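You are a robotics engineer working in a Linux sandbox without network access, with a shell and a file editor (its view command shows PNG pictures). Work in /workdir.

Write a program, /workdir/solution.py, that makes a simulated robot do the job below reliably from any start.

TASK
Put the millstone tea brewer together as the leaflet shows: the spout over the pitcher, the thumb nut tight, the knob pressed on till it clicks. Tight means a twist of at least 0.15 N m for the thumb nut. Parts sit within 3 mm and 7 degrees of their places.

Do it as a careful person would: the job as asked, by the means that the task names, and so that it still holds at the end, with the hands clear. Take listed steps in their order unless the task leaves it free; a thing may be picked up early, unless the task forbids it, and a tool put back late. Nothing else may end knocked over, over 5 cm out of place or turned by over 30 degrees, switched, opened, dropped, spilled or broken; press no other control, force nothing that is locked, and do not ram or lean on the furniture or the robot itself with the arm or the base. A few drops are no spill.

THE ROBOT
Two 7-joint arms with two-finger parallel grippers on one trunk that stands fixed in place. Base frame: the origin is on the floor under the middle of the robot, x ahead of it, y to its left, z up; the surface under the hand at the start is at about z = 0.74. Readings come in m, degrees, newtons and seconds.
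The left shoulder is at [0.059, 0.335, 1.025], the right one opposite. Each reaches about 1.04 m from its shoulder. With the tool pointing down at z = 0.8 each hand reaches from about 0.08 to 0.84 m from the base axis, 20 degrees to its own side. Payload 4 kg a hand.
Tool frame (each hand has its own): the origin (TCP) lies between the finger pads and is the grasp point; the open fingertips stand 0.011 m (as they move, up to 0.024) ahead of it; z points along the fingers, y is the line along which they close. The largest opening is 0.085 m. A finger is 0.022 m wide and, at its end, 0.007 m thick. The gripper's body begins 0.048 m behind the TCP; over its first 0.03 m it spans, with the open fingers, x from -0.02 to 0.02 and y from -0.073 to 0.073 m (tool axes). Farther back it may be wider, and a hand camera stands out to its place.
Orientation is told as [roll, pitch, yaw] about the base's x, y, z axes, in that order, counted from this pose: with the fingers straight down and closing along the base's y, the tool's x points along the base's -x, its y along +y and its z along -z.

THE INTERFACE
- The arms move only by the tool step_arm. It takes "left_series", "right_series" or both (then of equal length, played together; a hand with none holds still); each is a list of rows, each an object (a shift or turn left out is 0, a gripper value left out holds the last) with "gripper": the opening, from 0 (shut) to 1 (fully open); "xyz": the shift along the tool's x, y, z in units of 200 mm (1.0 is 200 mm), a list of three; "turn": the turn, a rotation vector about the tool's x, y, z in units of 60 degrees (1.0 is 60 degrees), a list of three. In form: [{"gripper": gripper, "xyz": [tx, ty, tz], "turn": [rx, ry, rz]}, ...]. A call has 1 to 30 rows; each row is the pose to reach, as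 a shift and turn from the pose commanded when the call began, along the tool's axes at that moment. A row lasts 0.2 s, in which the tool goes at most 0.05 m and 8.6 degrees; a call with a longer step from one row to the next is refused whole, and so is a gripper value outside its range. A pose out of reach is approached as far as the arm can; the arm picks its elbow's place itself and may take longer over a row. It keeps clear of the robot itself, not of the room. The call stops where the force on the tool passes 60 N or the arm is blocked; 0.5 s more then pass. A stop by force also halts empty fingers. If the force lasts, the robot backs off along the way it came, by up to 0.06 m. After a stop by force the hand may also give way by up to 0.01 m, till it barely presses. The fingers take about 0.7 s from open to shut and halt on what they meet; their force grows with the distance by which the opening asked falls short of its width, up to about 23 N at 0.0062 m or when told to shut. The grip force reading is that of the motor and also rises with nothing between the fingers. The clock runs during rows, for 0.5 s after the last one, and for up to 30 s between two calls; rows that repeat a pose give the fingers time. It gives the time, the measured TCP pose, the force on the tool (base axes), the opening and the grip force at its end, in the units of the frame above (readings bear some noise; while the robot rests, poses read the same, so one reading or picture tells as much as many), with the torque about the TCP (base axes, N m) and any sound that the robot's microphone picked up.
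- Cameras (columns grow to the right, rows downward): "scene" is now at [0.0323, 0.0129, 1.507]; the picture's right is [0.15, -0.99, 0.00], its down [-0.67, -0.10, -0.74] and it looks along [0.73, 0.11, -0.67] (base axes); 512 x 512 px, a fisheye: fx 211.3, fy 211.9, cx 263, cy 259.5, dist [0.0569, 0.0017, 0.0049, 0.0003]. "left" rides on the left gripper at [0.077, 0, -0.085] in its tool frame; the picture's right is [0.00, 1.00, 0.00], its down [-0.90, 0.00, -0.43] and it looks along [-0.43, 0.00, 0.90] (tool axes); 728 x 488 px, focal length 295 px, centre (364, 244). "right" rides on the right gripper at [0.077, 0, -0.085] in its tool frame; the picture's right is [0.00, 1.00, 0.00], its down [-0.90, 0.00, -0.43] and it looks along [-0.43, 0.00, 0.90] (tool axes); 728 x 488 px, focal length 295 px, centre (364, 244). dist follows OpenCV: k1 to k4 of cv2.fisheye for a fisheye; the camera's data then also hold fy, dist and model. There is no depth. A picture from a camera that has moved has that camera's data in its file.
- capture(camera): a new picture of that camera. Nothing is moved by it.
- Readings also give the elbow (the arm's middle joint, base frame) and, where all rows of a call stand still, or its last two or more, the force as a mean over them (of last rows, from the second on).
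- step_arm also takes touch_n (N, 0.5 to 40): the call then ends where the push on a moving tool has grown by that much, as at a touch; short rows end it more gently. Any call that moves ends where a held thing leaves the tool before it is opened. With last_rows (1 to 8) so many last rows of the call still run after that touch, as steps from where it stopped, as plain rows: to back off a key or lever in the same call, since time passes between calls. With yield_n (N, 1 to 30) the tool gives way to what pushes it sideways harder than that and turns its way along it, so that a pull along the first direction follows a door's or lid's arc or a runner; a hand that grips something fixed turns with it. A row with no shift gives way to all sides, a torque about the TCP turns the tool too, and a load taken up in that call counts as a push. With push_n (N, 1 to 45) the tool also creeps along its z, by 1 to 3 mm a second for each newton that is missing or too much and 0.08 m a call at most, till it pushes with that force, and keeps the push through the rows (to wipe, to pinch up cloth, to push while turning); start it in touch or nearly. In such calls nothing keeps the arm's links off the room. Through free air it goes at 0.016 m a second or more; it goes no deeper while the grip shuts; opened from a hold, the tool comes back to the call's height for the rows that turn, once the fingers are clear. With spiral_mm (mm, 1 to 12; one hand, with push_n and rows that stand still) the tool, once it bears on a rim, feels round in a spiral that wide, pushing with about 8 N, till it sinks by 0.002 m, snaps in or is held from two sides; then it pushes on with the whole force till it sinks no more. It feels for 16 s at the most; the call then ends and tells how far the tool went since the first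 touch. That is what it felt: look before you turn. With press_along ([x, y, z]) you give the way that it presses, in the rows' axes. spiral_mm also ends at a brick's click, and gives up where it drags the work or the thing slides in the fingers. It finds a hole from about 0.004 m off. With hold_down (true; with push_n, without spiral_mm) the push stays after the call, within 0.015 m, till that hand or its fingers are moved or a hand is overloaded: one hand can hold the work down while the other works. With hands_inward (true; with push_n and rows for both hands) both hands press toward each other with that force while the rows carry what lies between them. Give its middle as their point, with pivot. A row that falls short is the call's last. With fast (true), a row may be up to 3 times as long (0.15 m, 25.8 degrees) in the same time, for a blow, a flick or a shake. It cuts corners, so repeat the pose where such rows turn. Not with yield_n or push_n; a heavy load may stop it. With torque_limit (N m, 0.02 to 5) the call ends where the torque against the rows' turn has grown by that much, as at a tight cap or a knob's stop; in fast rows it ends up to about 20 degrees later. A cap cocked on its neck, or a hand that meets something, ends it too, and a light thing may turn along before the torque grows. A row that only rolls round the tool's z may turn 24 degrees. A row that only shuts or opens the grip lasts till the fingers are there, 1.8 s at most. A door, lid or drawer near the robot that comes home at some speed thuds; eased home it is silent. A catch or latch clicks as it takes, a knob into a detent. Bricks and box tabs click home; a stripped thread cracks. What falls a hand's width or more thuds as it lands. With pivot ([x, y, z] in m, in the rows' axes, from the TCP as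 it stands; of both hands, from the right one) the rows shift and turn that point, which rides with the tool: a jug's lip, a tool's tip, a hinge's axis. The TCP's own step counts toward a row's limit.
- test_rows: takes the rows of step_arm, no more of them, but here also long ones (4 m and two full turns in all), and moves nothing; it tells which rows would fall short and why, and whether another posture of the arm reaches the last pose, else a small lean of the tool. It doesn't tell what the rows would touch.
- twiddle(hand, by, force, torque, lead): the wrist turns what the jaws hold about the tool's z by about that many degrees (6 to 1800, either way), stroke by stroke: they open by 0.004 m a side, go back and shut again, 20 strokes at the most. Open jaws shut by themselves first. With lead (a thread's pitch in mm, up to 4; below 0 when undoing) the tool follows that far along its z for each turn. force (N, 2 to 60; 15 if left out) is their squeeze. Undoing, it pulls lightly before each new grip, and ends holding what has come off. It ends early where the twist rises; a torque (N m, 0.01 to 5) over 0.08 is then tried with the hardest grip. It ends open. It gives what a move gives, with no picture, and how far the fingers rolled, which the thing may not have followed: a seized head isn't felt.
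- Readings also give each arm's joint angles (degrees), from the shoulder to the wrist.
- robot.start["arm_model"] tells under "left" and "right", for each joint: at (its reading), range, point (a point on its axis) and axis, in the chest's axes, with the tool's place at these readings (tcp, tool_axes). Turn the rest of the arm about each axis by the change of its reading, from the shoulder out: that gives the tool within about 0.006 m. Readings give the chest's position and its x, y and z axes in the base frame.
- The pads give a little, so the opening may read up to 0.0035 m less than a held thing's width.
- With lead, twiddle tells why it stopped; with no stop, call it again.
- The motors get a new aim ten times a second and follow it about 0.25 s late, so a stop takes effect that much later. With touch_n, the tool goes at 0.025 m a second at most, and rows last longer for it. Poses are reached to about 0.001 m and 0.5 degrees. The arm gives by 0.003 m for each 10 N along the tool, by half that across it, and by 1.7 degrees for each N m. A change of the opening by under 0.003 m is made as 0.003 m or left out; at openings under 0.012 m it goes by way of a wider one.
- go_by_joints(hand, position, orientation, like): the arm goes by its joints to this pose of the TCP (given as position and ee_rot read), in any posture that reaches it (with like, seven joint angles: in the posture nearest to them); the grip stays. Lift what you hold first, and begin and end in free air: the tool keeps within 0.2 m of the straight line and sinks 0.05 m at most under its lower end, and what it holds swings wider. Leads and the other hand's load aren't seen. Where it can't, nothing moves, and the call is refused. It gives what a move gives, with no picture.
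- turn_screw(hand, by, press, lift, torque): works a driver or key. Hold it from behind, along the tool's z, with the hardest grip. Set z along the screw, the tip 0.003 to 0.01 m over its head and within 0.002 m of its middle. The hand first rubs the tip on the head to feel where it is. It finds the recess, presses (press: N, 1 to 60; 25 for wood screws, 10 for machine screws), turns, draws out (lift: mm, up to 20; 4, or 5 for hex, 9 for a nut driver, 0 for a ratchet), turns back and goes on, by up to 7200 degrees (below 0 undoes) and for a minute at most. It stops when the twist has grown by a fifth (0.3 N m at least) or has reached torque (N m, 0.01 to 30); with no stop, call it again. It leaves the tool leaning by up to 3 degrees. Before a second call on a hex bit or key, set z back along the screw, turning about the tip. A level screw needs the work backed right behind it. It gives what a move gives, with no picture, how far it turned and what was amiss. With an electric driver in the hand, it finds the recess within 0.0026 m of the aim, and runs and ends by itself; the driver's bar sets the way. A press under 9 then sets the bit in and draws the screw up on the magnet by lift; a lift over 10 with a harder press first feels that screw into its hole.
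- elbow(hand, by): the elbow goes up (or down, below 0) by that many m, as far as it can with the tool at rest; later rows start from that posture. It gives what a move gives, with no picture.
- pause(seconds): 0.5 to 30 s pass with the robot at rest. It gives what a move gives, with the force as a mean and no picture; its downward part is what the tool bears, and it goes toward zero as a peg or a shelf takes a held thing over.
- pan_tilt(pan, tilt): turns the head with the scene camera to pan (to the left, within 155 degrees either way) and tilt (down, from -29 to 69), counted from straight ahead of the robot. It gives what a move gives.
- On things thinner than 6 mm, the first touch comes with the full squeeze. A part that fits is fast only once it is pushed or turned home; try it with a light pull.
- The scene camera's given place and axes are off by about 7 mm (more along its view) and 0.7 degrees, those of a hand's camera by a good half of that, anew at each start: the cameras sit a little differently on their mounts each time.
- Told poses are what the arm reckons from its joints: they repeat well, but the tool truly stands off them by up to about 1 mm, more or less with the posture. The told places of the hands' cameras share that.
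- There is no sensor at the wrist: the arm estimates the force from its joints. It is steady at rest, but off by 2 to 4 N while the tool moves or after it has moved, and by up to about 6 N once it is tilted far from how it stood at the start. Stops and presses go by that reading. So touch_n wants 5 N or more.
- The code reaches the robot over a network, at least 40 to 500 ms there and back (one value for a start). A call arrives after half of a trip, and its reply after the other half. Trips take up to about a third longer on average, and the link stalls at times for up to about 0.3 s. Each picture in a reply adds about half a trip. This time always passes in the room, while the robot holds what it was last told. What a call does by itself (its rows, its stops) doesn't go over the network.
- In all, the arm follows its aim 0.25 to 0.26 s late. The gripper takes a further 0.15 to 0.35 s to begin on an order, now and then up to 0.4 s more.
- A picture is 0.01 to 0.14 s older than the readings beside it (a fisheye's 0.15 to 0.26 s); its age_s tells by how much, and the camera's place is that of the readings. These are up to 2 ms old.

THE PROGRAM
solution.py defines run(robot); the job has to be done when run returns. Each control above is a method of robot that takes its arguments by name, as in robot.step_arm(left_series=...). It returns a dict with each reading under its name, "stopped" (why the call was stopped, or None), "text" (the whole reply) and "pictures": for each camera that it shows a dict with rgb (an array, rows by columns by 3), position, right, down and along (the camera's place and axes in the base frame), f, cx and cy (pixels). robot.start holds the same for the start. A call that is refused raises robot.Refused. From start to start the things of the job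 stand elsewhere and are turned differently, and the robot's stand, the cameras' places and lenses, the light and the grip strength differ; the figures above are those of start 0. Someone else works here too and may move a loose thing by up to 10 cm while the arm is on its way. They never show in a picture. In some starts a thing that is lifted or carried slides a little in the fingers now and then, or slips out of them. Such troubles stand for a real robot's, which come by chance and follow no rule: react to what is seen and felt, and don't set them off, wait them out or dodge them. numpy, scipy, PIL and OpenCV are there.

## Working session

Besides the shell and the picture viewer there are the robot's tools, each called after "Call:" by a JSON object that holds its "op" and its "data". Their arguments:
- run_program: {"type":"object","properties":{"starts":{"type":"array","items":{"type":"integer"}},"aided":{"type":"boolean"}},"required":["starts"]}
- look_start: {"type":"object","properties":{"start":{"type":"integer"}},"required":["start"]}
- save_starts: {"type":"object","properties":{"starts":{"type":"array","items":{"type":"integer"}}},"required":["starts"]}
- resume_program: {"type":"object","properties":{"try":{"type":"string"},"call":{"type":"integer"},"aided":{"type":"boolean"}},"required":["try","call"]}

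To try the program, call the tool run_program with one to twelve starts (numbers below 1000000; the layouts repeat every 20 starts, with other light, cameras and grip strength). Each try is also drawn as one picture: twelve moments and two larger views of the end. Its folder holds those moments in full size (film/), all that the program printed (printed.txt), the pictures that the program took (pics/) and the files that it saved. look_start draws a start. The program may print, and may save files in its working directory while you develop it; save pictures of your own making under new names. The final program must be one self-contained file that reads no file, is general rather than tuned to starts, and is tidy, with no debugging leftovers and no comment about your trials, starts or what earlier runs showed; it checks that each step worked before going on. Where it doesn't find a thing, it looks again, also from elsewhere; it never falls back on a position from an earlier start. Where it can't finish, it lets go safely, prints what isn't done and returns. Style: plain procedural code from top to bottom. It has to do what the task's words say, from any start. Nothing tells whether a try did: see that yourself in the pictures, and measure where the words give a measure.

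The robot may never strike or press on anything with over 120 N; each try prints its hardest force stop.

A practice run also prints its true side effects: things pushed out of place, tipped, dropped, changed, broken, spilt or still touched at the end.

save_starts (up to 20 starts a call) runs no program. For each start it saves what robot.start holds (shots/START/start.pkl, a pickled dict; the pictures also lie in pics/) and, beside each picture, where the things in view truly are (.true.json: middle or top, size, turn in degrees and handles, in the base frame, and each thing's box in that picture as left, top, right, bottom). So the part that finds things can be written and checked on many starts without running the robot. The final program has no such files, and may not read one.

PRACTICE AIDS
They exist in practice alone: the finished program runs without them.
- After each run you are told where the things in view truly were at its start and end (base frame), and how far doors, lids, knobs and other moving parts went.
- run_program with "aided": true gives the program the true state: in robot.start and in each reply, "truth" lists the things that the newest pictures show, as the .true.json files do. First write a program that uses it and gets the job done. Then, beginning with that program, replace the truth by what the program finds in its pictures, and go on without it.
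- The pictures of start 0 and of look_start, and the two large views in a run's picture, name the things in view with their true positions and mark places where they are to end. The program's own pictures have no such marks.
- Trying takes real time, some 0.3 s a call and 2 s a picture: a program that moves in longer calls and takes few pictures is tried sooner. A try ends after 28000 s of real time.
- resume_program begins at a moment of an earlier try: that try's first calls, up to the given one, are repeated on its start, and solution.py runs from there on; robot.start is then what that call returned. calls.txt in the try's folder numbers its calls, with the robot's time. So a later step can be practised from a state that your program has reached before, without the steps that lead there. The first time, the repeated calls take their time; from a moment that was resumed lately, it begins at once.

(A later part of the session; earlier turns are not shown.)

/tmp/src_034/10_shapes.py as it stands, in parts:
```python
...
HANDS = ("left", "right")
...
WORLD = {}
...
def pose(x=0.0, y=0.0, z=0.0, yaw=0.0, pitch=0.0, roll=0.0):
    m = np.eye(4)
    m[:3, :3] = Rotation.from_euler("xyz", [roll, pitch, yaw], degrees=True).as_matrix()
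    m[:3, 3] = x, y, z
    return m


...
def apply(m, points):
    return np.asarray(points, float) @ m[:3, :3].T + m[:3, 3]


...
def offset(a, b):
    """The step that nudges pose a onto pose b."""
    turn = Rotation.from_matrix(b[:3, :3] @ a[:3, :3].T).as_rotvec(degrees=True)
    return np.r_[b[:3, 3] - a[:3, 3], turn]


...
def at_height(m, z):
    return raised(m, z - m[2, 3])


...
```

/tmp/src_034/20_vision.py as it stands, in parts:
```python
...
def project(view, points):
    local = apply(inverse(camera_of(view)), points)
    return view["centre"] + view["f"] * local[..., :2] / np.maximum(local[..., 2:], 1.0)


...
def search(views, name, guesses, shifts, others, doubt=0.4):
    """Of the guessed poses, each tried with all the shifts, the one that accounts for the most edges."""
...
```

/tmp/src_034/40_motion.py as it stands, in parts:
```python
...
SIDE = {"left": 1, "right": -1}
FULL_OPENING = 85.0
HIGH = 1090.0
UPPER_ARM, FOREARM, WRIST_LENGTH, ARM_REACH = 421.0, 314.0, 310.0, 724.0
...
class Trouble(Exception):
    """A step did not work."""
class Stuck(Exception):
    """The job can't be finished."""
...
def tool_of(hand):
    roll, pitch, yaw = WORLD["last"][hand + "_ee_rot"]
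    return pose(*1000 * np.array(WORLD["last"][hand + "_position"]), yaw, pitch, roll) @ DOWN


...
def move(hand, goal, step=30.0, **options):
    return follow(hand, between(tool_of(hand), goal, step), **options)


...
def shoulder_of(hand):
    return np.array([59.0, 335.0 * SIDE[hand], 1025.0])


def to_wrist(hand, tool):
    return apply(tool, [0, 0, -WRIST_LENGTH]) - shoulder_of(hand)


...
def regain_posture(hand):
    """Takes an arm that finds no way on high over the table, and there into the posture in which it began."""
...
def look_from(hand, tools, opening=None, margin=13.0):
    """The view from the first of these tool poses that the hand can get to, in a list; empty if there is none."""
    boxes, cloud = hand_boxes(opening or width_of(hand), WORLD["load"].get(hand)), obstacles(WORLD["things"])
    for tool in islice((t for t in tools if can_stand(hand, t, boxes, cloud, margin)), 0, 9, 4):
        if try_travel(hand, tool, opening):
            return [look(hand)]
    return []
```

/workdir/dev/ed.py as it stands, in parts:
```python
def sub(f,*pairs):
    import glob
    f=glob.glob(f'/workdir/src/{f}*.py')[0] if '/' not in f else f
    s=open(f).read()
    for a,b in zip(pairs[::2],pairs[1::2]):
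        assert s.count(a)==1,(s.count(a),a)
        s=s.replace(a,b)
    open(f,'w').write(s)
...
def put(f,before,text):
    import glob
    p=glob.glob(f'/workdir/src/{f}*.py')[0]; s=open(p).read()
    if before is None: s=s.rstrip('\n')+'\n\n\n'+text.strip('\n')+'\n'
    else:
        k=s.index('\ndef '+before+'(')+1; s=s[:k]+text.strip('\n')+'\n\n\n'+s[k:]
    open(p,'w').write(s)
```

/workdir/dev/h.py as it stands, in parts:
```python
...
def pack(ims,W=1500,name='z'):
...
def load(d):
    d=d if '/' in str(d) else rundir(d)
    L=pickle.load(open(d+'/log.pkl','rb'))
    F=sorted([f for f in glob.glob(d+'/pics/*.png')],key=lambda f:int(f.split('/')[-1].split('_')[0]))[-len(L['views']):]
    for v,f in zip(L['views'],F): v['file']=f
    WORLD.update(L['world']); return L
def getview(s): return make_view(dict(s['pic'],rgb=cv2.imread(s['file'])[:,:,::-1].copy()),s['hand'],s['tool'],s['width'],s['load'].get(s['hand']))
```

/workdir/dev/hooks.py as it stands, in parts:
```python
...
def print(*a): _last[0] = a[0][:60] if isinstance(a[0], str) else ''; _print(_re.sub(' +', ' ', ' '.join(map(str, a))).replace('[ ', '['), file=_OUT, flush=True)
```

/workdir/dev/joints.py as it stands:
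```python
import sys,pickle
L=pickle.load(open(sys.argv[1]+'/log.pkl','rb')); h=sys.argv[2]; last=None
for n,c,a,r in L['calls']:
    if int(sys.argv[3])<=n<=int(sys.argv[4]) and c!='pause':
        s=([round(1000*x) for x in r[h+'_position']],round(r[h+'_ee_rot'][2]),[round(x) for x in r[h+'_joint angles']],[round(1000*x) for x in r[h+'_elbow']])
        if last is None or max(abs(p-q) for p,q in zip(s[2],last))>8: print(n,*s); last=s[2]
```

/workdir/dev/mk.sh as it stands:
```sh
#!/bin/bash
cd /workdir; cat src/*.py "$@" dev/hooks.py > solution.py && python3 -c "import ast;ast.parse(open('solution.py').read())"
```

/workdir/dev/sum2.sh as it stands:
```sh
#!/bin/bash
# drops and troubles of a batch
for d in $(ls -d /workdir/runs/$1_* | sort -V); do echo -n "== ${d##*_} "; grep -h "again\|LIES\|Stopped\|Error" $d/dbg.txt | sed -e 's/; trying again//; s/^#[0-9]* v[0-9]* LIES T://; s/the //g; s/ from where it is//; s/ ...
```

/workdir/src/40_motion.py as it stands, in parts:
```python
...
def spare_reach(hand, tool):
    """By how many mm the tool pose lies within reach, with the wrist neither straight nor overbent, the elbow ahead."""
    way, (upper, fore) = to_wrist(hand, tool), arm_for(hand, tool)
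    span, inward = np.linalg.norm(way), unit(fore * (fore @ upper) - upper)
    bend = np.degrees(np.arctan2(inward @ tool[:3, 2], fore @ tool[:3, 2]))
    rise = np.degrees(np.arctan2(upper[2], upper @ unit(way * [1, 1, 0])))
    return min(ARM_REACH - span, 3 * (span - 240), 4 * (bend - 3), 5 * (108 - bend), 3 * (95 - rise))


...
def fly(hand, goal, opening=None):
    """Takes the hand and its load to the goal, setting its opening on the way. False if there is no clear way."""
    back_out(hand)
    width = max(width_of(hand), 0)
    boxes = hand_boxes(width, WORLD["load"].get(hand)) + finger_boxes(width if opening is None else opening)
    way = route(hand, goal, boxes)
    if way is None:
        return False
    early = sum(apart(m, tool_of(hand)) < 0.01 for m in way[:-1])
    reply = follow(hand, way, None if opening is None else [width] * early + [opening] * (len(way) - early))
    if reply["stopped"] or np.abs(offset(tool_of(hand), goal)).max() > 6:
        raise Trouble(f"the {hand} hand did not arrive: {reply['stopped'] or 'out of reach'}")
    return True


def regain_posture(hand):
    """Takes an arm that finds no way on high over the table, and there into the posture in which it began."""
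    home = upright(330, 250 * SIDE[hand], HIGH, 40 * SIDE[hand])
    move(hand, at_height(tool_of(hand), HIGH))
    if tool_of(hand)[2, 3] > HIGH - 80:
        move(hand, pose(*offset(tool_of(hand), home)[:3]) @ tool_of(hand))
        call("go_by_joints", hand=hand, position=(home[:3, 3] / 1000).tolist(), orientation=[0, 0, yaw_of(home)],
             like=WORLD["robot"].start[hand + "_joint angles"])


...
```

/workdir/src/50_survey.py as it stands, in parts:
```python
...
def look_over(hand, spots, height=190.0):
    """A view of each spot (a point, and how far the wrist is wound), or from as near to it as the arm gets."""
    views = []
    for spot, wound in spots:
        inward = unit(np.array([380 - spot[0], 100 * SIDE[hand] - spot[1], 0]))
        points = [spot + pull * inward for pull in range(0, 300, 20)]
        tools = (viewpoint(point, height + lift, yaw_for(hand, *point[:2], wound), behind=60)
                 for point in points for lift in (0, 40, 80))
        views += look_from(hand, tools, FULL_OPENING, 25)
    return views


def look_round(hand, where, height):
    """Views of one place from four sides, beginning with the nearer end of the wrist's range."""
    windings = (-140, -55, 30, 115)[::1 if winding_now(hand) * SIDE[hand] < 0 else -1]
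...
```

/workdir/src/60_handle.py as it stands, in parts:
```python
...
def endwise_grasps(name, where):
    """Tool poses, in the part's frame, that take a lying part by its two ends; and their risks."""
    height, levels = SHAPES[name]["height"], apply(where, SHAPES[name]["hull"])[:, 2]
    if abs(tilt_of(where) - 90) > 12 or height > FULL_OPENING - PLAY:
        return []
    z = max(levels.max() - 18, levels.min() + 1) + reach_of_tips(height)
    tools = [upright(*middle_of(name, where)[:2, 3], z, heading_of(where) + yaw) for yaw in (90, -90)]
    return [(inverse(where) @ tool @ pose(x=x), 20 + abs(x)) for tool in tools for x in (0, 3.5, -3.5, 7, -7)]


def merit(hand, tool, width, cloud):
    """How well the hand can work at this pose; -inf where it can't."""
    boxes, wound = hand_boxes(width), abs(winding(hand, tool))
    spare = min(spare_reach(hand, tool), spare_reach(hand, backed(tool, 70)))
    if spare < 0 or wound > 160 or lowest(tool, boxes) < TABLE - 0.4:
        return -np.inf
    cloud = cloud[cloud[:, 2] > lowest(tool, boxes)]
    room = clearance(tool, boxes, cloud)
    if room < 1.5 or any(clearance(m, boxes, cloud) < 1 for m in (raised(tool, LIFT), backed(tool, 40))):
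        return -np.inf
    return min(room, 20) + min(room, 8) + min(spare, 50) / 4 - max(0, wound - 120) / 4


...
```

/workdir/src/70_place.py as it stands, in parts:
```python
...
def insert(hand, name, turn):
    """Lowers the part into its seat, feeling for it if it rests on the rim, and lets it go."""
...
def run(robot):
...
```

Call:
{"op": "run_program", "data": {"starts": [1,3,6,9,16], "aided": true}}

```text
start 1: the program ran to its end; ended at 551 s after 377 calls; force stops 0; side effects: none; picture: runs/034_start1/film.png
truly, at the start (base frame, m): brewer base middle [0.514, 0.036, 0.749], turned -37.0 degrees; brewer pillar middle [0.475, 0.243, 0.788], turned -151.0 degrees; brewer pitcher middle [0.416, 0.168, 0.764], turned -61.0 degrees; brewer cup middle [0.654, 0.061, 0.754], turned -47.0 degrees; spouted mill bed middle [0.303, 0.111, 0.75], turned 22.0 degrees; nylon washer middle [0.443, -0.053, 0.768], turned 120.0 degrees; millstone bowl middle [0.693, -0.035, 0.771], turned 133.0 degrees; crank handle middle [0.603, 0.085, 0.766], turned -133.0 degrees; infuser basket middle [0.637, -0.207, 0.758], turned -42.0 degrees; millstone lid middle [0.715, -0.137, 0.752], turned 44.0 degrees; thumb nut middle [0.34, 0.154, 0.746], turned -30.0 degrees; lid knob middle [0.359, 0.196, 0.75], turned -35.0 degrees; brewer leaflet middle [0.686, 0.198, 0.886], turned -45.0 degrees; parts holder middle [0.464, -0.09, 0.757], turned -60.0 degrees; boxed cup pair middle [0.746, -0.343, 0.759], turned -45.0 degrees; oolong packet middle [0.817, -0.272, 0.757], turned -41.0 degrees
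truly, at the end (base frame, m): brewer base middle [0.514, 0.036, 0.749], turned -37.0 degrees; brewer pillar middle [0.475, 0.243, 0.788], turned -151.0 degrees; brewer pitcher middle [0.404, 0.19, 0.764], turned -179.0 degrees; brewer cup middle [0.654, 0.061, 0.754], turned -47.0 degrees; spouted mill bed middle [0.303, 0.111, 0.75], turned 22.0 degrees; nylon washer middle [0.443, -0.053, 0.768], turned 120.0 degrees; millstone bowl middle [0.693, -0.035, 0.771], turned 133.0 degrees; infuser basket middle [0.637, -0.207, 0.758], turned -42.0 degrees; millstone lid middle [0.715, -0.137, 0.752], turned 44.0 degrees; thumb nut middle [0.34, 0.154, 0.746], turned -30.0 degrees; lid knob middle [0.555, -0.121, 0.75], turned 136.0 degrees
real 754 cpu 124 done 0 Not done: pillar, pitcher, cup, bed, washer, nut, bowl, bask JUDGE pillar [ 12.1 168.5  -8. ] y-24 t0; pitcher [-122.8  163.6  -14. ] y-52 t0; cup [ 76.1  73.1 -14. ] y0 t0; bed [-171.4   31.8  -82. ] y59 t0

start 3: the program ran to its end; ended at 384 s after 247 calls; force stops 0; side effects: none; picture: runs/034_start3/film.png
truly, at the start (base frame, m): brewer base middle [0.472, 0.119, 0.749], turned -91.0 degrees; brewer pillar middle [0.544, 0.282, 0.788], turned 49.0 degrees; brewer pitcher middle [0.466, 0.292, 0.764], turned -91.0 degrees; brewer cup middle [0.568, 0.044, 0.754], turned 90.0 degrees; spouted mill bed middle [0.296, 0.335, 0.75], turned -31.0 degrees; nylon washer middle [0.331, 0.204, 0.768], turned 89.0 degrees; millstone bowl middle [0.473, -0.063, 0.771], turned 162.0 degrees; crank handle middle [0.382, 0.039, 0.766], turned -169.0 degrees; infuser basket middle [0.312, 0.028, 0.758], turned -127.0 degrees; millstone lid middle [0.345, -0.145, 0.752], turned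 30.0 degrees; thumb nut middle [0.411, 0.374, 0.746], turned -174.0 degrees; lid knob middle [0.396, -0.069, 0.75], turned -8.0 degrees; brewer leaflet middle [0.675, 0.155, 0.886], turned -90.0 degrees; parts holder middle [0.33, 0.162, 0.757], turned -91.0 degrees; oolong packet middle [0.435, -0.27, 0.757], turned -86.0 degrees; boxed caddy middle [0.535, -0.27, 0.76], turned -86.0 degrees
truly, at the end (base frame, m): brewer base middle [0.472, 0.119, 0.749], turned -91.0 degrees; brewer pillar middle [0.544, 0.282, 0.788], turned 49.0 degrees; brewer pitcher middle [0.466, 0.292, 0.764], turned -91.0 degrees; brewer cup middle [0.568, 0.044, 0.754], turned 90.0 degrees; spouted mill bed middle [0.296, 0.335, 0.75], turned -31.0 degrees; nylon washer middle [0.331, 0.204, 0.768], turned 89.0 degrees; millstone bowl middle [0.473, -0.063, 0.771], turned 162.0 degrees; crank handle middle [0.382, 0.039, 0.766], turned -169.0 degrees; infuser basket middle [0.312, 0.028, 0.758], turned -127.0 degrees; millstone lid middle [0.345, -0.145, 0.752], turned 30.0 degrees; thumb nut middle [0.411, 0.374, 0.746], turned -174.0 degrees; lid knob middle [0.329, -0.057, 0.75], turned -24.0 degrees; boxed cup pair middle [0.335, -0.27, 0.759], turned -90.0 degrees; oolong packet middle [0.435, -0.27, 0.757], turned -86.0 degrees; shipping carton back bottom flap middle [0.351, -0.615, 0.751], turned to 0.0 degrees (shut 90.0, open 0.0); parts holder middle [0.33, 0.162, 0.757], turned -91.0 degrees
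truly, parts that move: shipping carton back bottom flap turns from 90 (shut) to 0 (open) degrees: 0 at the start, 0 to 0 on the way, 0 at the end; shipping carton front bottom flap turns from 90 (shut) to 0 (open) degrees: 0 at the start, 0 to 0 on the way, 0 at the end; shipping carton back wall turns from 90 (shut) to 0 (open) degrees: 178 at the start, 178 to 178 on the way, 178 at the end; shipping carton left bottom flap turns from 90 (shut) to 0 (open) degrees: 0 at the start, 0 to 0 on the way, 0 at the end
real 519 cpu 86 done 0 Not done: pillar, pitcher, cup, bed, washer, nut, bowl, bask JUDGE pillar [70.9 99.  -8. ] y-40 t0; pitcher [ -5.7 189.  -14. ] y90 t0; cup [ 97.4   5.  -14. ] y-0 t0; bed [-187.7  158.4  -82. ] y60 t0

start 6: the program ran to its end; ended at 517 s after 238 calls; force stops 0; side effects: none; picture: runs/034_start6/film.png
truly, at the start (base frame, m): brewer base middle [0.459, 0.028, 0.749], turned -94.0 degrees; brewer pillar middle [0.487, 0.181, 0.788], turned 0.0 degrees; brewer pitcher middle [0.503, 0.274, 0.764], turned 121.0 degrees; brewer cup middle [0.562, -0.102, 0.754], turned 88.0 degrees; spouted mill bed middle [0.347, 0.242, 0.75], turned 80.0 degrees; nylon washer middle [0.308, 0.109, 0.768], turned 102.0 degrees; millstone bowl middle [0.526, -0.225, 0.771], turned -124.0 degrees; crank handle middle [0.371, 0.138, 0.766], turned -13.0 degrees; infuser basket middle [0.321, -0.054, 0.758], turned 83.0 degrees; millstone lid middle [0.367, -0.15, 0.752], turned 1.0 degrees; thumb nut middle [0.429, 0.28, 0.746], turned -22.0 degrees; lid knob middle [0.418, -0.233, 0.75], turned -3.0 degrees; brewer leaflet middle [0.671, 0.031, 0.886], turned -90.0 degrees; boxed caddy middle [0.535, -0.37, 0.76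], turned -86.0 degrees; oolong packet middle [0.435, -0.37, 0.757], turned -86.0 degrees; boxed cup pair middle [0.335, -0.37, 0.759], turned -90.0 degrees
truly, at the end (base frame, m): brewer base middle [0.459, 0.028, 0.749], turned -94.0 degrees; brewer pillar middle [0.487, 0.181, 0.788], turned 0.0 degrees; brewer pitcher middle [0.466, -0.147, 0.764], turned -101.0 degrees; brewer cup middle [0.562, -0.102, 0.754], turned 88.0 degrees; spouted mill bed middle [0.347, 0.242, 0.75], turned 80.0 degrees; nylon washer middle [0.308, 0.109, 0.768], turned 102.0 degrees; millstone bowl middle [0.526, -0.225, 0.771], turned -124.0 degrees; infuser basket middle [0.321, -0.054, 0.758], turned 83.0 degrees; millstone lid middle [0.367, -0.15, 0.752], turned 1.0 degrees; lid knob middle [0.5, -0.27, 0.75], turned 4.0 degrees; shipping carton front bottom flap middle [0.351, -0.575, 0.742], turned to 0.0 degrees (shut 90.0, open 0.0); shipping carton left bottom flap middle [0.355, -0.545, 0.748], turned to 0.0 degrees (shut 90.0, open 0.0); shipping carton back bottom flap middle [0.351, -0.715, 0.751], turned to 0.0 degrees (shut 90.0, open 0.0); shipping carton middle [0.435, -0.575, 0.742], turned -90.0 degrees; shipping carton left wall middle [0.435, -0.545, 0.748], turned to 2.0 degrees (shut 90.0, open 0.0); shipping carton back wall middle [0.435, -0.715, 0.751], turned to 178.0 degrees (shut 90.0, open 0.0)
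truly, parts that move: shipping carton front bottom flap turns from 90 (shut) to 0 (open) degrees: 0 at the start, 0 to 0 on the way, 0 at the end; shipping carton left bottom flap turns from 90 (shut) to 0 (open) degrees: 0 at the start, 0 to 0 on the way, 0 at the end; shipping carton back bottom flap turns from 90 (shut) to 0 (open) degrees: 0 at the start, 0 to 0 on the way, 0 at the end; shipping carton left wall turns from 90 (shut) to 0 (open) degrees: 2 at the start, 2 to 2 on the way, 2 at the end; shipping carton back wall turns from 90 (shut) to 0 (open) degrees: 178 at the start, 178 to 178 on the way, 178 at the end
real 836 cpu 266 done 0 Not done: pillar, pitcher, cup, bed, washer, nut, bowl, bask JUDGE pillar [23.5 89.2 -8. ] y4 t0; pitcher [   8.1 -159.   -14. ] y83 t0; cup [108.6 -50.2 -14. ] y-0 t0; bed [-118.6  137.9  -82. ] y174 t0

start 9: the program ran to its end; ended at 870 s after 463 calls; force stops 0; side effects: none; picture: runs/034_start9/film.png
truly, at the start (base frame, m): brewer base middle [0.401, 0.081, 0.749], turned -93.0 degrees; brewer pillar middle [0.425, 0.298, 0.788], turned -125.0 degrees; brewer pitcher middle [0.501, 0.121, 0.764], turned -87.0 degrees; brewer cup middle [0.508, -0.004, 0.754], turned 83.0 degrees; spouted mill bed middle [0.313, 0.275, 0.75], turned -3.0 degrees; nylon washer middle [0.279, 0.171, 0.768], turned 89.0 degrees; millstone bowl middle [0.465, -0.135, 0.771], turned 28.0 degrees; infuser basket middle [0.276, 0.011, 0.758], turned 98.0 degrees; millstone lid middle [0.355, -0.141, 0.752], turned 89.0 degrees; thumb nut middle [0.222, 0.14, 0.746], turned -145.0 degrees; lid knob middle [0.517, 0.256, 0.75], turned -159.0 degrees; boxed caddy middle [0.485, -0.32, 0.76], turned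 -86.0 degrees; brewer leaflet middle [0.625, 0.105, 0.886], turned -90.0 degrees; oolong packet middle [0.385, -0.32, 0.757], turned -86.0 degrees; carton leaflet middle [0.625, -0.545, 0.886], turned -90.0 degrees; shipping carton left top flap middle [0.465, -0.495, 0.748], turned to 0.0 degrees (shut 90.0, open 0.0)
truly, at the end (base frame, m): brewer base middle [0.401, 0.081, 0.749], turned -93.0 degrees; brewer pillar middle [0.425, 0.298, 0.788], turned -125.0 degrees; brewer pitcher middle [0.479, 0.24, 0.764], turned -32.0 degrees; brewer cup middle [0.508, -0.004, 0.754], turned 83.0 degrees; spouted mill bed middle [0.313, 0.275, 0.75], turned -3.0 degrees; nylon washer middle [0.279, 0.171, 0.768], turned 89.0 degrees; millstone bowl middle [0.465, -0.135, 0.771], turned 28.0 degrees; crank handle middle [0.349, -0.205, 0.766], turned -132.0 degrees; infuser basket middle [0.276, 0.011, 0.758], turned 98.0 degrees; millstone lid middle [0.355, -0.141, 0.752], turned 89.0 degrees; thumb nut middle [0.222, 0.14, 0.746], turned -145.0 degrees; lid knob middle [0.36, -0.079, 0.75], turned 177.0 degrees; shipping carton back bottom flap middle [0.301, -0.665, 0.751], turned to 0.0 degrees (shut 90.0, open 0.0); shipping carton front bottom flap middle [0.301, -0.525, 0.742], turned to 0.0 degrees (shut 90.0, open 0.0); shipping carton left bottom flap middle [0.305, -0.495, 0.748], turned to 0.0 degrees (shut 90.0, open 0.0); shipping carton back wall middle [0.385, -0.665, 0.751], turned to 178.0 degrees (shut 90.0, open 0.0)
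truly, parts that move: shipping carton left top flap turns from 90 (shut) to 0 (open) degrees: 0 at the start, 0 to 0 on the way, 0 at the end; shipping carton back bottom flap turns from 90 (shut) to 0 (open) degrees: 0 at the start, 0 to 0 on the way, 0 at the end; shipping carton front bottom flap turns from 90 (shut) to 0 (open) degrees: 0 at the start, 0 to 0 on the way, 0 at the end; shipping carton left bottom flap turns from 90 (shut) to 0 (open) degrees: 0 at the start, 0 to 0 on the way, 0 at the end; shipping carton back wall turns from 90 (shut) to 0 (open) degrees: 178 at the start, 178 to 178 on the way, 178 at the end; shipping carton left wall turns from 90 (shut) to 0 (open) degrees: 2 at the start, 2 to 2 on the way, 2 at the end
real 1267 cpu 347 done 0 Not done: pillar, pitcher, cup, bed, washer, nut, bowl, bask JUDGE pillar [ 20.7 153.1  -8. ] y-32 t0; pitcher [ 78.8 175.  -14. ] y151 t0; cup [111.2  -5.1 -14. ] y-0 t0; bed [-103.7  130.7  -82. ] y90 t0

start 16: the program ran to its end; ended at 1112 s after 648 calls; force stops 0; side effects: none; picture: runs/034_start16/film.png
truly, at the start (base frame, m): brewer base middle [0.515, 0.155, 0.749], turned -90.0 degrees; brewer pillar middle [0.53, 0.346, 0.788], turned 165.0 degrees; brewer pitcher middle [0.606, 0.358, 0.764], turned -177.0 degrees; brewer cup middle [0.614, 0.031, 0.754], turned 85.0 degrees; spouted mill bed middle [0.43, 0.367, 0.75], turned -86.0 degrees; nylon washer middle [0.354, 0.206, 0.768], turned 85.0 degrees; millstone bowl middle [0.514, -0.024, 0.771], turned -33.0 degrees; crank handle middle [0.453, -0.107, 0.766], turned 171.0 degrees; infuser basket middle [0.405, 0.042, 0.758], turned -174.0 degrees; millstone lid middle [0.399, -0.038, 0.752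], turned -82.0 degrees; thumb nut middle [0.499, 0.183, 0.764], turned -85.0 degrees; lid knob middle [0.437, 0.165, 0.75], turned 124.0 degrees; boxed caddy middle [0.585, -0.27, 0.76], turned -86.0 degrees; oolong packet middle [0.485, -0.27, 0.757], turned -86.0 degrees; boxed cup pair middle [0.385, -0.27, 0.759], turned -90.0 degrees; brewer leaflet middle [0.727, 0.161, 0.886], turned -90.0 degrees
truly, at the end (base frame, m): brewer base middle [0.515, 0.155, 0.749], turned -90.0 degrees; brewer pillar middle [0.53, 0.346, 0.788], turned 165.0 degrees; brewer pitcher middle [0.606, 0.358, 0.764], turned -177.0 degrees; brewer cup middle [0.614, 0.031, 0.754], turned 85.0 degrees; spouted mill bed middle [0.43, 0.367, 0.75], turned -86.0 degrees; millstone bowl middle [0.514, -0.024, 0.771], turned -33.0 degrees; infuser basket middle [0.405, 0.042, 0.758], turned -174.0 degrees; millstone lid middle [0.388, -0.134, 0.752], turned -78.0 degrees; thumb nut middle [0.465, -0.094, 0.746], turned 65.0 degrees; shipping carton back bottom flap middle [0.401, -0.615, 0.751], turned to 0.0 degrees (shut 90.0, open 0.0); shipping carton front bottom flap middle [0.401, -0.475, 0.742], turned to 0.0 degrees (shut 90.0, open 0.0); shipping carton left bottom flap middle [0.405, -0.445, 0.748], turned to 0.0 degrees (shut 90.0, open 0.0); shipping carton back wall middle [0.485, -0.615, 0.751], turned to 178.0 degrees (shut 90.0, open 0.0); shipping carton middle [0.485, -0.475, 0.742], turned -90.0 degrees; shipping carton left wall middle [0.485, -0.445, 0.748], turned to 2.0 degrees (shut 90.0, open 0.0); shipping carton back top flap middle [0.569, -0.615, 0.751], turned to 0.0 degrees (shut 90.0, open 0.0)
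truly, parts that move: shipping carton back bottom flap turns from 90 (shut) to 0 (open) degrees: 0 at the start, 0 to 0 on the way, 0 at the end; shipping carton front bottom flap turns from 90 (shut) to 0 (open) degrees: 0 at the start, 0 to 0 on the way, 0 at the end; shipping carton left bottom flap turns from 90 (shut) to 0 (open) degrees: 0 at the start, 0 to 0 on the way, 0 at the end; shipping carton back wall turns from 90 (shut) to 0 (open) degrees: 178 at the start, 178 to 178 on the way, 178 at the end; shipping carton left wall turns from 90 (shut) to 0 (open) degrees: 2 at the start, 2 to 2 on the way, 2 at the end; shipping carton left top flap turns from 90 (shut) to 0 (open) degrees: 0 at the start, 0 to 0 on the way, 0 at the end; shipping carton back top flap turns from 90 (shut) to 0 (open) degrees: 0 at the start, 0 to 0 on the way, 0 at the end
real 1620 cpu 427 done 0 Not done: pillar, pitcher, cup, bed, washer, nut, bowl, bask JUDGE pillar [ 15. 127.  -8.] y-15 t0; pitcher [ 91. 219. -14.] y3 t0; cup [ 99. -44. -14.] y-0 t0; bed [-85.9 160.4 -82. ] y4 t0
```

```bash
cd /workdir; sed -i 's/"again\\|/"trying again\\|PLAN\\|/' dev/sum2.sh; dev/sum2.sh 034; cat /tmp/a.txt /tmp/b.txt | grep -c " ok "; grep -h -A1 BAD /tmp/a.txt /tmp/b.txt
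```

```text
== start1 knob [570 -138 735] t86;knob [503 124 735] t86;#178 v38 PLAN again True;knob [570 -122 735] t86;#233 v50 PLAN again False;knob [571 -137 735] t86;#289 v62 PLAN again False;knob [555 -121 740] t0;SETUP pitcher has swung in fingers;pitcher [404 190 740] t0;Stopped: test over;
== start3 knob [375 -42 735] t86;knob [411 202 735] t86;#152 v32 PLAN again True;knob [361 -55 735] t86;#207 v44 PLAN again False;3 left hand did not arrive: out of reach;SETUP left hand did not arrive: out of reach;handle [382 39 740] t0;Stopped: test over;
== start6 SETUP knob is not where it was;knob [500 -270 740] t0;pitcher [431 -220 729] t89;pitcher [533 -18 729] t90;#178 v38 PLAN again False;pitcher [466 -147 740] t0;Stopped: test over;
== start9 knob [315 -80 735] t86;knob [338 64 735] t86;#152 v32 PLAN again True;knob [316 -65 735] t86;#208 v44 PLAN again False;knob [360 -79 740] t0;pitcher [509 114 729] t89;pitcher [492 156 730] t89;#402 v86 PLAN again False;pitcher [479 240 740] t0;Stopped: test over;
== start16 handle [466 -96 738] t89;handle [575 236 738] t89;#156 v32 PLAN again True;handle [391 280 738] t89;#211 v44 PLAN again False;handle [390 281 740] t0;nut [462 -93 737] t90;nut [445 115 735] t90;#382 v80 PLAN again True;nut [462 -96 735] t90;#437 v92 PLAN again True;nut [469 -93 735] t90;#508 v108 PLAN again True;nut [446 -107 735] t90;#563 v120 PLAN again False;nut [465 -94 740] t0;Stopped: test over;
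19
39 023_start7 68 pitcher BAD e999 t 28  w0.21 off25 279s
   TOP [0.237, 0.217, 0.216, 0.193] [(0, 0.237, array([-6.,  4., 10.]), 45)]
--
33 023_start3 192 basket BAD e999 t 78  w0.17 off57 182s
   TOP [0.153, 0.151, 0.124, 0.122] [(8, 0.098, array([-0.,  2.,  2.]), 165)]
--
40 023_start8 106 basket BAD e224 t 0 120 w0.27 off1 316s
   TOP [0.138, 0.12, 0.114, 0.109] []
38 023_start7 44 pitcher BAD e291 t 28 47 w0.34 off78 322s
   TOP [0.211, 0.178, 0.177, 0.132] [(0, 0.211, array([-6.,  0., 15.]), 45)]
--
26 023_start12 245 handle BAD e999 t 89  w0.19 off143 55s
   TOP [0.115, 0.111, 0.09, 0.085] []
24 023_start12 194 knob BAD e999 t 180  w0.03 off0 36s
   TOP [0.615, 0.279, 0.126, 0.084] [(0, 0.615, array([ 2.,  1., -2.]), 15)]
```

```bash
cd /workdir && sed -n '/^#207/,$p' runs/034_start3/dbg.txt | cut -c1-330 | head -24; python3 dev/joints.py runs/034_start3 left 214 247 | cut -c1-170 | tail -24; grep -B4 -A3 "swung" runs/034_start1/dbg.txt | cut -c1-200
```

```text
#207 v44 fallen knob [365.6 -47.1 748.4 -68.5 87.5] 0.67 0.51
#207 v44 LIES T:knob [361 -55 735] y152 t86
#207 v44 PLAN again False
#216 v46 relocate knob [366.1 -47.3 748.5 -69.4 87.5] 0.74 [0.4 -0.1 -0.8] TE [0.2 0.8 0.1] t86 y0
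#222 v47 grip knob 19.6 [-1.1 -0.1 0.6 0.1 0. -0.1] [1.2 -0. -1.5 -0. 2.3 -0. ] 0.55 [354.3 -66.5 768.5 58.5 147. ]
#228 v48 check knob 19.6 [-1.3 -0.4 -0.1 -0.1 -0. -0. ] 3.25 0.18 0.52 TE [-1.4 -0.1 -0.1] t1 y-0
 #232 step_arm {} [0.2706, -0.0935, 0.8009] [1.2, -0.8, -0.2] [0.15, -0.06, 0.03] 0.0299 left hand out of reach, approached as far as the arm can: row 8 (row 8: the arm would meet the other arm; short by 0.008 m and 0.0 degrees)
 #234 step_arm {} [0.271, -0.093, 0.8052] [0.8, -1.1, -0.6] [0.15, -0.19, -0.03] 0.0299 left hand out of reach, approached as far as the arm can: row 1 (row 1: the arm would meet the other arm; short by 0.01 m and 0.0 degrees)
the left hand did not arrive: out of reach; trying again
 #235 step_arm {} [0.271, -0.0931, 0.8052] [0.8, -1.1, -0.5] [0.15, -0.18, -0.01] 0.0299 left hand out of reach, approached as far as the arm can: row 1 (row 1: the arm would meet the other arm; short by 0.009 m and 0.0 degrees)
 #236 TEST left hand would fall short: row 1 (row 1: the arm would meet the other arm; short by 0.01 m and 0.0 degrees; another posture of the arm reaches the la
 #238 step_arm {} [0.271, -0.0931, 0.8052] [0.8, -1.0, -0.4] [0.14, -0.17, -0.03] 0.0299 left hand out of reach, approached as far as the arm can: row 1 (row 1: the arm would meet the other arm; short by 0.015 m and 0.0 degrees)
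the left hand did not arrive: out of reach; trying again
 #239 step_arm {} [0.271, -0.0931, 0.8052] [0.9, -1.1, -0.5] [0.14, -0.17, -0.01] 0.0299 left hand out of reach, approached as far as the arm can: row 1 (row 1: the arm would meet the other arm; short by 0.009 m and 0.0 degrees)
 #240 TEST left hand would fall short: row 1 (row 1: the arm would meet the other arm; short by 0.01 m and 0.0 degrees; another posture of the arm reaches the la
 #242 step_arm {} [0.271, -0.093, 0.8052] [0.8, -1.0, -0.5] [0.14, -0.18, -0.02] 0.0299 left hand out of reach, approached as far as the arm can: row 1 (row 1: the arm would meet the other arm; short by 0.015 m and 0.0 degrees)
the left hand did not arrive: out of reach; trying again
 #243 step_arm {} [0.271, -0.0931, 0.8052] [0.7, -1.0, -0.5] [0.14, -0.19, -0.02] 0.0299 left hand out of reach, approached as far as the arm can: row 1 (row 1: the arm would meet the other arm; short by 0.009 m and 0.0 degrees)
 #245 step_arm {} [0.271, -0.0931, 0.8052] [0.9, -1.0, -0.4] [0.13, -0.17, -0.02] 0.0299 left hand out of reach, approached as far as the arm can: row 1 (row 1: the arm would meet the other arm; short by 0.008 m and 0.0 degrees)
SETUP the left hand did not arrive: out of reach; trying again
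 #246 step_arm {} [0.271, -0.0931, 0.8052] [0.9, -1.1, -0.5] [0.13, -0.17, -0.01] 0.0299 left hand out of reach, approached as far as the arm can: row 1 (row 1: the arm would meet the other arm; short by 0.009 m and 0.0 degrees)
#246 v48 LIES T:handle [382 39 740] y-169 t0
Stopped: test over
 #247 step_arm {} [0.271, -0.0931, 0.8052] [0.9, -1.1, -0.4] [0.13, -0.15, -0.01] 0.0299 left hand out of reach, approached as far as the arm can: row 1 (row 1: the arm would meet the other arm; short by 0.028 m and 0.0 degrees)
214 [342, -86, 803] 59 [82, 58, 24, 73, 7, 72, 52] [113, -22, 1249]
225 [328, -66, 793] 159 [93, 41, 37, 120, -44, 9, -3] [52, 50, 1339]
226 [314, -66, 784] -148 [94, 61, 14, 88, 39, 66, -144] [43, -38, 1228]
232 [271, -94, 801] -148 [94, 61, 6, 83, 41, 76, -146] [40, -37, 1230]
#354 v76 relocate pitcher [417.3 166. 740.2 -62.7 0. ] 0.71 [0.8 -1.7 1.1] TE [-1.3 2. -0.2] t0 y2
#360 v77 grip pitcher 48.0 [0.1 -0.1 0.4 0.3 -0.4 -0.3] [0. 0.1 -0.2 0.1 -0.1 -0.3] 0.36 [422.9 160.8 770.1 -43.2 136. ]
#365 v78 SLIDE? [10.5 -0.2 6.8 0. 14.9 -1.2] 0.35 0.16
#365 v78 check pitcher 48.0 [10.5 -0.2 6.8 0. 14.9 -1.2] 29.64 0.11 0.35 TE [0.4 0.1 -1.4] t85 y-72
SETUP the pitcher has swung in the fingers; trying again
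#370 v79 SLIDE? [-8.1 -0.9 -4.5 2.9 -10.7 1.3] 0.35 0.18
#370 v79 check pitcher 48.0 [-8.1 -0.9 -4.5 2.9 -10.7 1.3] 21.73 0.14 0.35 TE [-5.1 -2.8 -1.5] t15 y0
 #372 step_arm {'touch_n': 6} [0.3963, 0.1898, 0.7729] [-0.9, -2.9, 1.9] [0.22, 0.04, 0.16] 0.048 stopped in row 6 (right hand): touch
```

```bash
cd /workdir && cat > dev/t48.py <<'E'
exec(open('/workdir/dev/h.py').read())
import re,collections
K=collections.Counter(); near=[]
for d in sorted(glob.glob('runs/0[23]*_*')):
    try: L=pickle.load(open(d+'/log.pkl','rb'))
    except Exception: continue
    seen=False; m=(1e9,)
    for n,c,a,r in L['calls']:
        if 'left_position' not in r: continue
        WORLD['last']=r
        for h,o in (HANDS,HANDS[::-1]):
            w=to_wrist(h,tool_of(h))+shoulder_of(h)
            m=min(m,(np.linalg.norm(w-shoulder_of(o)).round(),d[5:],n,h,w.round().tolist()))
            if 'would meet' in r['text'] and h+' hand out' in r['text'] and not seen:
                seen=True; print(d,n,h,'wrist',w.round(),'elbow',r[h+'_elbow'],'other elbow',r[o+'_elbow'],re.search('would meet[^;]*',r['text'])[0])
    near.append(m)
for m in sorted(near)[:8]: print(m)
E
python3 dev/t48.py; grep -ho "would meet[^;]*" runs/0[23]*/dbg.txt | sort | uniq -c
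```

```text
runs/032_start16 683 left wrist [ 122. -261.  944.] elbow [0.0201, -0.0639, 1.1672] other elbow [0.09, -0.3821, 1.441] would meet the other arm
runs/034_start3 232 left wrist [  54. -225.  980.] elbow [0.0399, -0.037, 1.2298] other elbow [0.0891, -0.3829, 1.441] would meet the other arm
runs/034_start9 231 left wrist [  72. -232.  910.] elbow [0.031, -0.063, 1.172] other elbow [0.055, -0.4048, 1.4391] would meet the robot's body
(np.float64(115.0), '034_start3', 65, 'left', [137.0, -256.0, 997.0])
(np.float64(126.0), '032_start16', 683, 'left', [122.0, -261.0, 944.0])
(np.float64(140.0), '034_start6', 91, 'left', [190.0, -321.0, 1073.0])
(np.float64(153.0), '022_start6', 729, 'right', [177.0, 244.0, 991.0])
(np.float64(154.0), '034_start16', 292, 'left', [208.0, -304.0, 1003.0])
(np.float64(155.0), '034_start9', 231, 'left', [72.0, -232.0, 910.0])
(np.float64(175.0), '034_start1', 363, 'right', [201.0, 233.0, 1030.0])
(np.float64(183.0), '032_start12', 484, 'left', [199.0, -252.0, 1108.0])
     77 would meet the other arm
      2 would meet the robot's body
```

```bash
cd /workdir && python3 -c "
import cv2,glob
f=sorted(glob.glob('runs/034_start3/film/*.png')); print(f[-3:])
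m=cv2.imread('runs/034_start3/film.png'); cv2.imwrite('pics/z.png',cv2.resize(m[400:600,1000:1240],None,fx=2.5,fy=2.5,interpolation=cv2.INTER_CUBIC))"
```

```text
['runs/034_start3/film/09_271s.png', 'runs/034_start3/film/10_340s.png', 'runs/034_start3/film/11_384s.png']
```

View /workdir/pics/z.png

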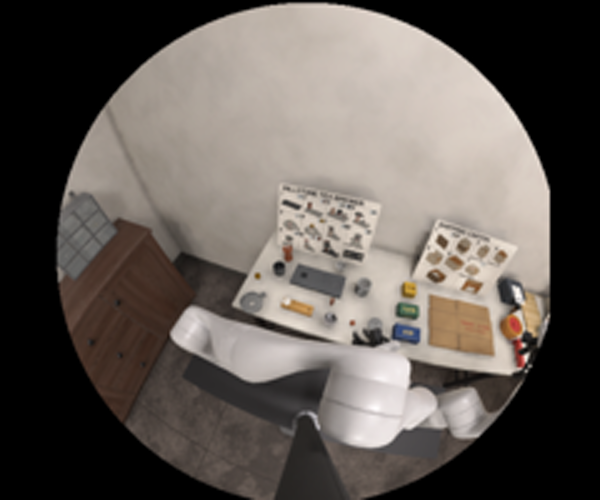

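```bash
cd /workdir && python3 - <<'E'
import sys; sys.path.insert(0,'dev')
from ed import *
put('40','spare_reach','''
def gap_to_body(hand, tool):
    """How far the wrist is from the line between the chest and the other shoulder."""
    chest = np.array([0, 0, shoulder_of(hand)[2]])
    wrist, bar = apply(tool, [0, 0, -WRIST_LENGTH]) - chest, shoulder_of(hand) * [1, -1, 1] - chest
    return np.linalg.norm(wrist - bar * np.clip(wrist @ bar / (bar @ bar), 0, 1))
''')
sub('40','''    return min(ARM_REACH - span, 3 * (span - 240), 4 * (bend - 3), 5 * (108 - bend), 3 * (95 - rise))
''','''    return min(ARM_REACH - span, 3 * (span - 240), 4 * (bend - 3), 5 * (108 - bend), 3 * (95 - rise),
               gap_to_body(hand, tool) - 145)
''','''    if reply["stopped"] or np.abs(offset(tool_of(hand), goal)).max() > 6:
        raise Trouble(f"the {hand} hand did not arrive: {reply['stopped'] or 'out of reach'}")
    return True
''','''    if reply["stopped"]:
        raise Trouble(f"the {hand} hand was stopped: {reply['stopped']}")
    return np.abs(offset(tool_of(hand), goal)).max() < 6
''','''False if there is no clear way."""
    back_out''','''False if it finds no way there."""
    back_out''','''    move(hand, at_height(tool_of(hand), HIGH))
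    if tool_of(hand)[2, 3] > HIGH - 80:
''','''    for ahead, aside in (0, 0), (40, 20), (0, 50), (-40, 0):
        if tool_of(hand)[2, 3] < HIGH - 20:
            move(hand, pose(ahead, aside * SIDE[hand], 30) @ tool_of(hand), 10)
            move(hand, at_height(tool_of(hand), HIGH))
    if tool_of(hand)[2, 3] > HIGH - 80:
''')
sub('60','20 + abs(x)) for tool in tools','45 + abs(x)) for tool in tools')
E
grep -n "try_travel\|fly(" src/*.py | cut -c1-150; cat dev/peek.py | head -20; cat /tmp/a.txt /tmp/b.txt | grep -c " ok "; grep -h BAD /tmp/a.txt /tmp/b.txt | sort -n
```

```text
src/40_motion.py:253:def fly(hand, goal, opening=None):
src/40_motion.py:291:    if other not in (hand, None) and not any(fly(other, tool) for tool in rest_poses(other)):
src/40_motion.py:293:        if not any(fly(other, tool) for tool in rest_poses(other)):
src/40_motion.py:298:def try_travel(hand, goal, opening=None):
src/40_motion.py:300:    return fly(hand, goal, opening)
src/40_motion.py:304:    if not try_travel(hand, goal, opening):
src/40_motion.py:318:        if try_travel(hand, tool, opening):
def run(robot):
    print('\n'.join(l for l in robot.start["text"].split('\n') if not l.startswith(('right','chest','head'))))
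    r = robot.pause(seconds=1.0)
    print(r['left_position'], r['left_grip_width'], r['left_wrist_force'])
    robot.capture(camera='left')
26
24 023_start12 194 knob BAD e999 t 180  w0.03 off0 36s
26 023_start12 245 handle BAD e999 t 89  w0.19 off143 55s
33 023_start3 192 basket BAD e999 t 78  w0.17 off57 182s
38 023_start7 44 pitcher BAD e291 t 28 47 w0.34 off78 322s
39 023_start7 68 pitcher BAD e999 t 28  w0.21 off25 279s
40 023_start8 106 basket BAD e224 t 0 120 w0.27 off1 316s
```

```bash
cd /workdir && python3 - <<'E'
import sys; sys.path.insert(0,'dev')
from ed import *
sub('50','''        views += look_from(hand, tools, FULL_OPENING, 25)
    return views
''','''        views += look_from(hand, tools, FULL_OPENING, 25)
    if not views:
        regain_posture(hand)
        raise Trouble(f"the {hand} hand gets to no place to look from")
    return views
''')
E
cat > dev/mkres.py <<'E'
import sys,pickle,zlib,base64,subprocess
d,body=sys.argv[1:3]
W=pickle.load(open(f'/workdir/runs/{d}/log.pkl','rb'))['world']
open('/tmp/res_main.py','w').write(f'''

import pickle, zlib, base64
def survey():
    WORLD.update(pickle.loads(zlib.decompress(base64.b64decode({base64.b64encode(zlib.compress(pickle.dumps(W)))!r}))))
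    {body}
    raise Stuck("test over")
''')
subprocess.run(['/workdir/dev/mk.sh','/tmp/res_main.py'])
E
python3 dev/mkres.py 034_start3 'mount("pillar")'
cat > dev/t49.py <<'E'
exec(open('/workdir/dev/h.py').read())
C=pickle.load(open('/tmp/cases.pkl','rb')); ims=[]
for k in eval(sys.argv[1]):
    d,i,n=C[k]; L=load(d); S=L['views'][i:i+4]; WORLD['mount']=S[-1]['mount']
    t=[t for s in S for t in s['truth'] if t['name'].endswith(n)][-1]; c=1000*np.array(t['centre']); print(k,n,c)
    for s in S[::2]:
        v=getview(s); p=project(v,c).astype(int); m=cv2.copyMakeBorder(v['rgb'][:,:,::-1].astype('u1'),500,500,500,500,0); p=np.clip(p,-300,900)+500
        ims.append(cv2.resize(m[p[1]-90:p[1]+90,p[0]-90:p[0]+90],(250,250)))
pack(ims,1250)
E
python3 dev/t49.py '[24,26,33,39,40]'
```

```text
24 knob [315. 136. 750.]
26 handle [185. -17.  53.]
33 basket [394. 186. 766.]
39 pitcher [288. 308. 771.]
40 basket [392. 198. 880.]
```

View /workdir/pics/z.png

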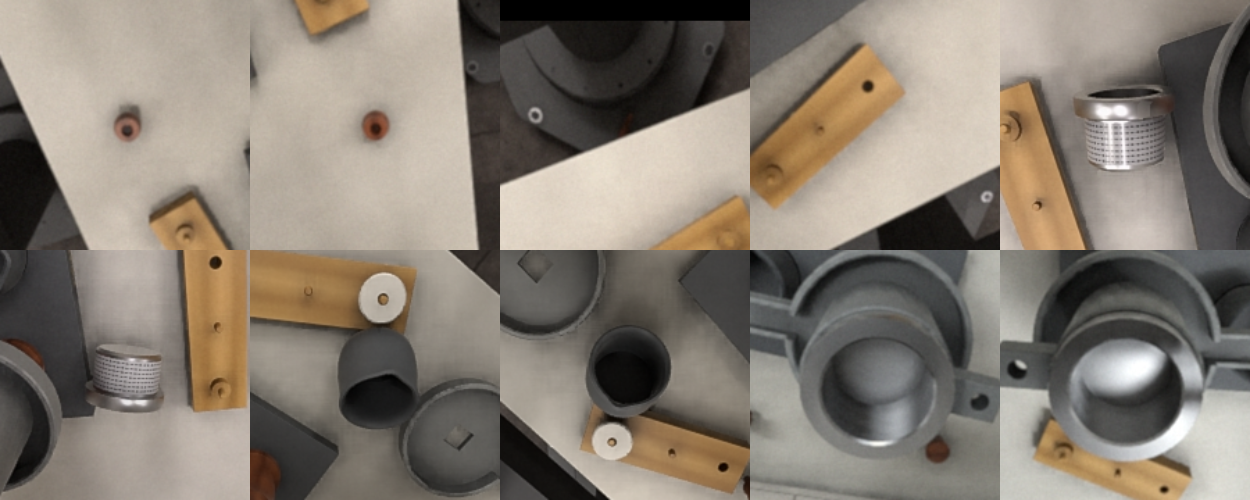

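Call:
{"op": "resume_program", "data": {"try": "034_start3", "call": 246, "aided": true}}

```text
start 3: the program ran to its end; ended at 459 s after 103 calls; force stops 0; side effects: none; picture: runs/035_start3/film.png
truly, at the start (base frame, m): brewer base middle [0.472, 0.119, 0.749], turned -91.0 degrees; brewer pillar middle [0.544, 0.282, 0.788], turned 49.0 degrees; brewer pitcher middle [0.466, 0.292, 0.764], turned -91.0 degrees; brewer cup middle [0.568, 0.044, 0.754], turned 90.0 degrees; spouted mill bed middle [0.296, 0.335, 0.75], turned -31.0 degrees; nylon washer middle [0.331, 0.204, 0.768], turned 89.0 degrees; millstone bowl middle [0.473, -0.063, 0.771], turned 162.0 degrees; crank handle middle [0.382, 0.039, 0.766], turned -169.0 degrees; infuser basket middle [0.312, 0.028, 0.758], turned -127.0 degrees; millstone lid middle [0.345, -0.145, 0.752], turned 30.0 degrees; thumb nut middle [0.411, 0.374, 0.746], turned -174.0 degrees; lid knob middle [0.396, -0.069, 0.75], turned -8.0 degrees; brewer leaflet middle [0.675, 0.155, 0.886], turned -90.0 degrees; parts holder middle [0.33, 0.162, 0.757], turned -91.0 degrees; oolong packet middle [0.435, -0.27, 0.757], turned -86.0 degrees; boxed caddy middle [0.535, -0.27, 0.76], turned -86.0 degrees
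truly, at the end (base frame, m): brewer base middle [0.472, 0.119, 0.749], turned -91.0 degrees; brewer pillar middle [0.473, 0.183, 0.796], turned 89.0 degrees; brewer pitcher middle [0.466, 0.292, 0.764], turned -91.0 degrees; brewer cup middle [0.568, 0.044, 0.754], turned 90.0 degrees; spouted mill bed middle [0.296, 0.335, 0.75], turned -31.0 degrees; nylon washer middle [0.331, 0.204, 0.768], turned 89.0 degrees; millstone bowl middle [0.473, -0.063, 0.771], turned 162.0 degrees; crank handle middle [0.382, 0.039, 0.766], turned -169.0 degrees; infuser basket middle [0.312, 0.028, 0.758], turned -127.0 degrees; millstone lid middle [0.345, -0.145, 0.752], turned 30.0 degrees; thumb nut middle [0.411, 0.374, 0.746], turned -174.0 degrees; shipping carton back bottom flap middle [0.351, -0.615, 0.751], turned to 0.0 degrees (shut 90.0, open 0.0); shipping carton front bottom flap middle [0.351, -0.475, 0.742], turned to 0.0 degrees (shut 90.0, open 0.0); shipping carton back wall middle [0.435, -0.615, 0.751], turned to 178.0 degrees (shut 90.0, open 0.0); shipping carton left bottom flap middle [0.355, -0.445, 0.748], turned to 0.0 degrees (shut 90.0, open 0.0); shipping carton left wall middle [0.435, -0.445, 0.748], turned to 2.0 degrees (shut 90.0, open 0.0)
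truly, parts that move: shipping carton back bottom flap turns from 90 (shut) to 0 (open) degrees: 0 at the start, 0 to 0 on the way, 0 at the end; shipping carton front bottom flap turns from 90 (shut) to 0 (open) degrees: 0 at the start, 0 to 0 on the way, 0 at the end; shipping carton back wall turns from 90 (shut) to 0 (open) degrees: 178 at the start, 178 to 178 on the way, 178 at the end; shipping carton left bottom flap turns from 90 (shut) to 0 (open) degrees: 0 at the start, 0 to 0 on the way, 0 at the end; shipping carton left wall turns from 90 (shut) to 0 (open) degrees: 2 at the start, 2 to 2 on the way, 2 at the end
real 70 cpu 6 done 1 Not done: pitcher, cup, bed, washer, nut, bowl, basket, lid, JUDGE pitcher [ -5.7 189.  -14. ] y90 t0; cup [ 97.4   5.  -14. ] y-0 t0; bed [-187.7  158.4  -82. ] y60 t0; washer [-142.1   21.   -62. ] y-0 t0
```

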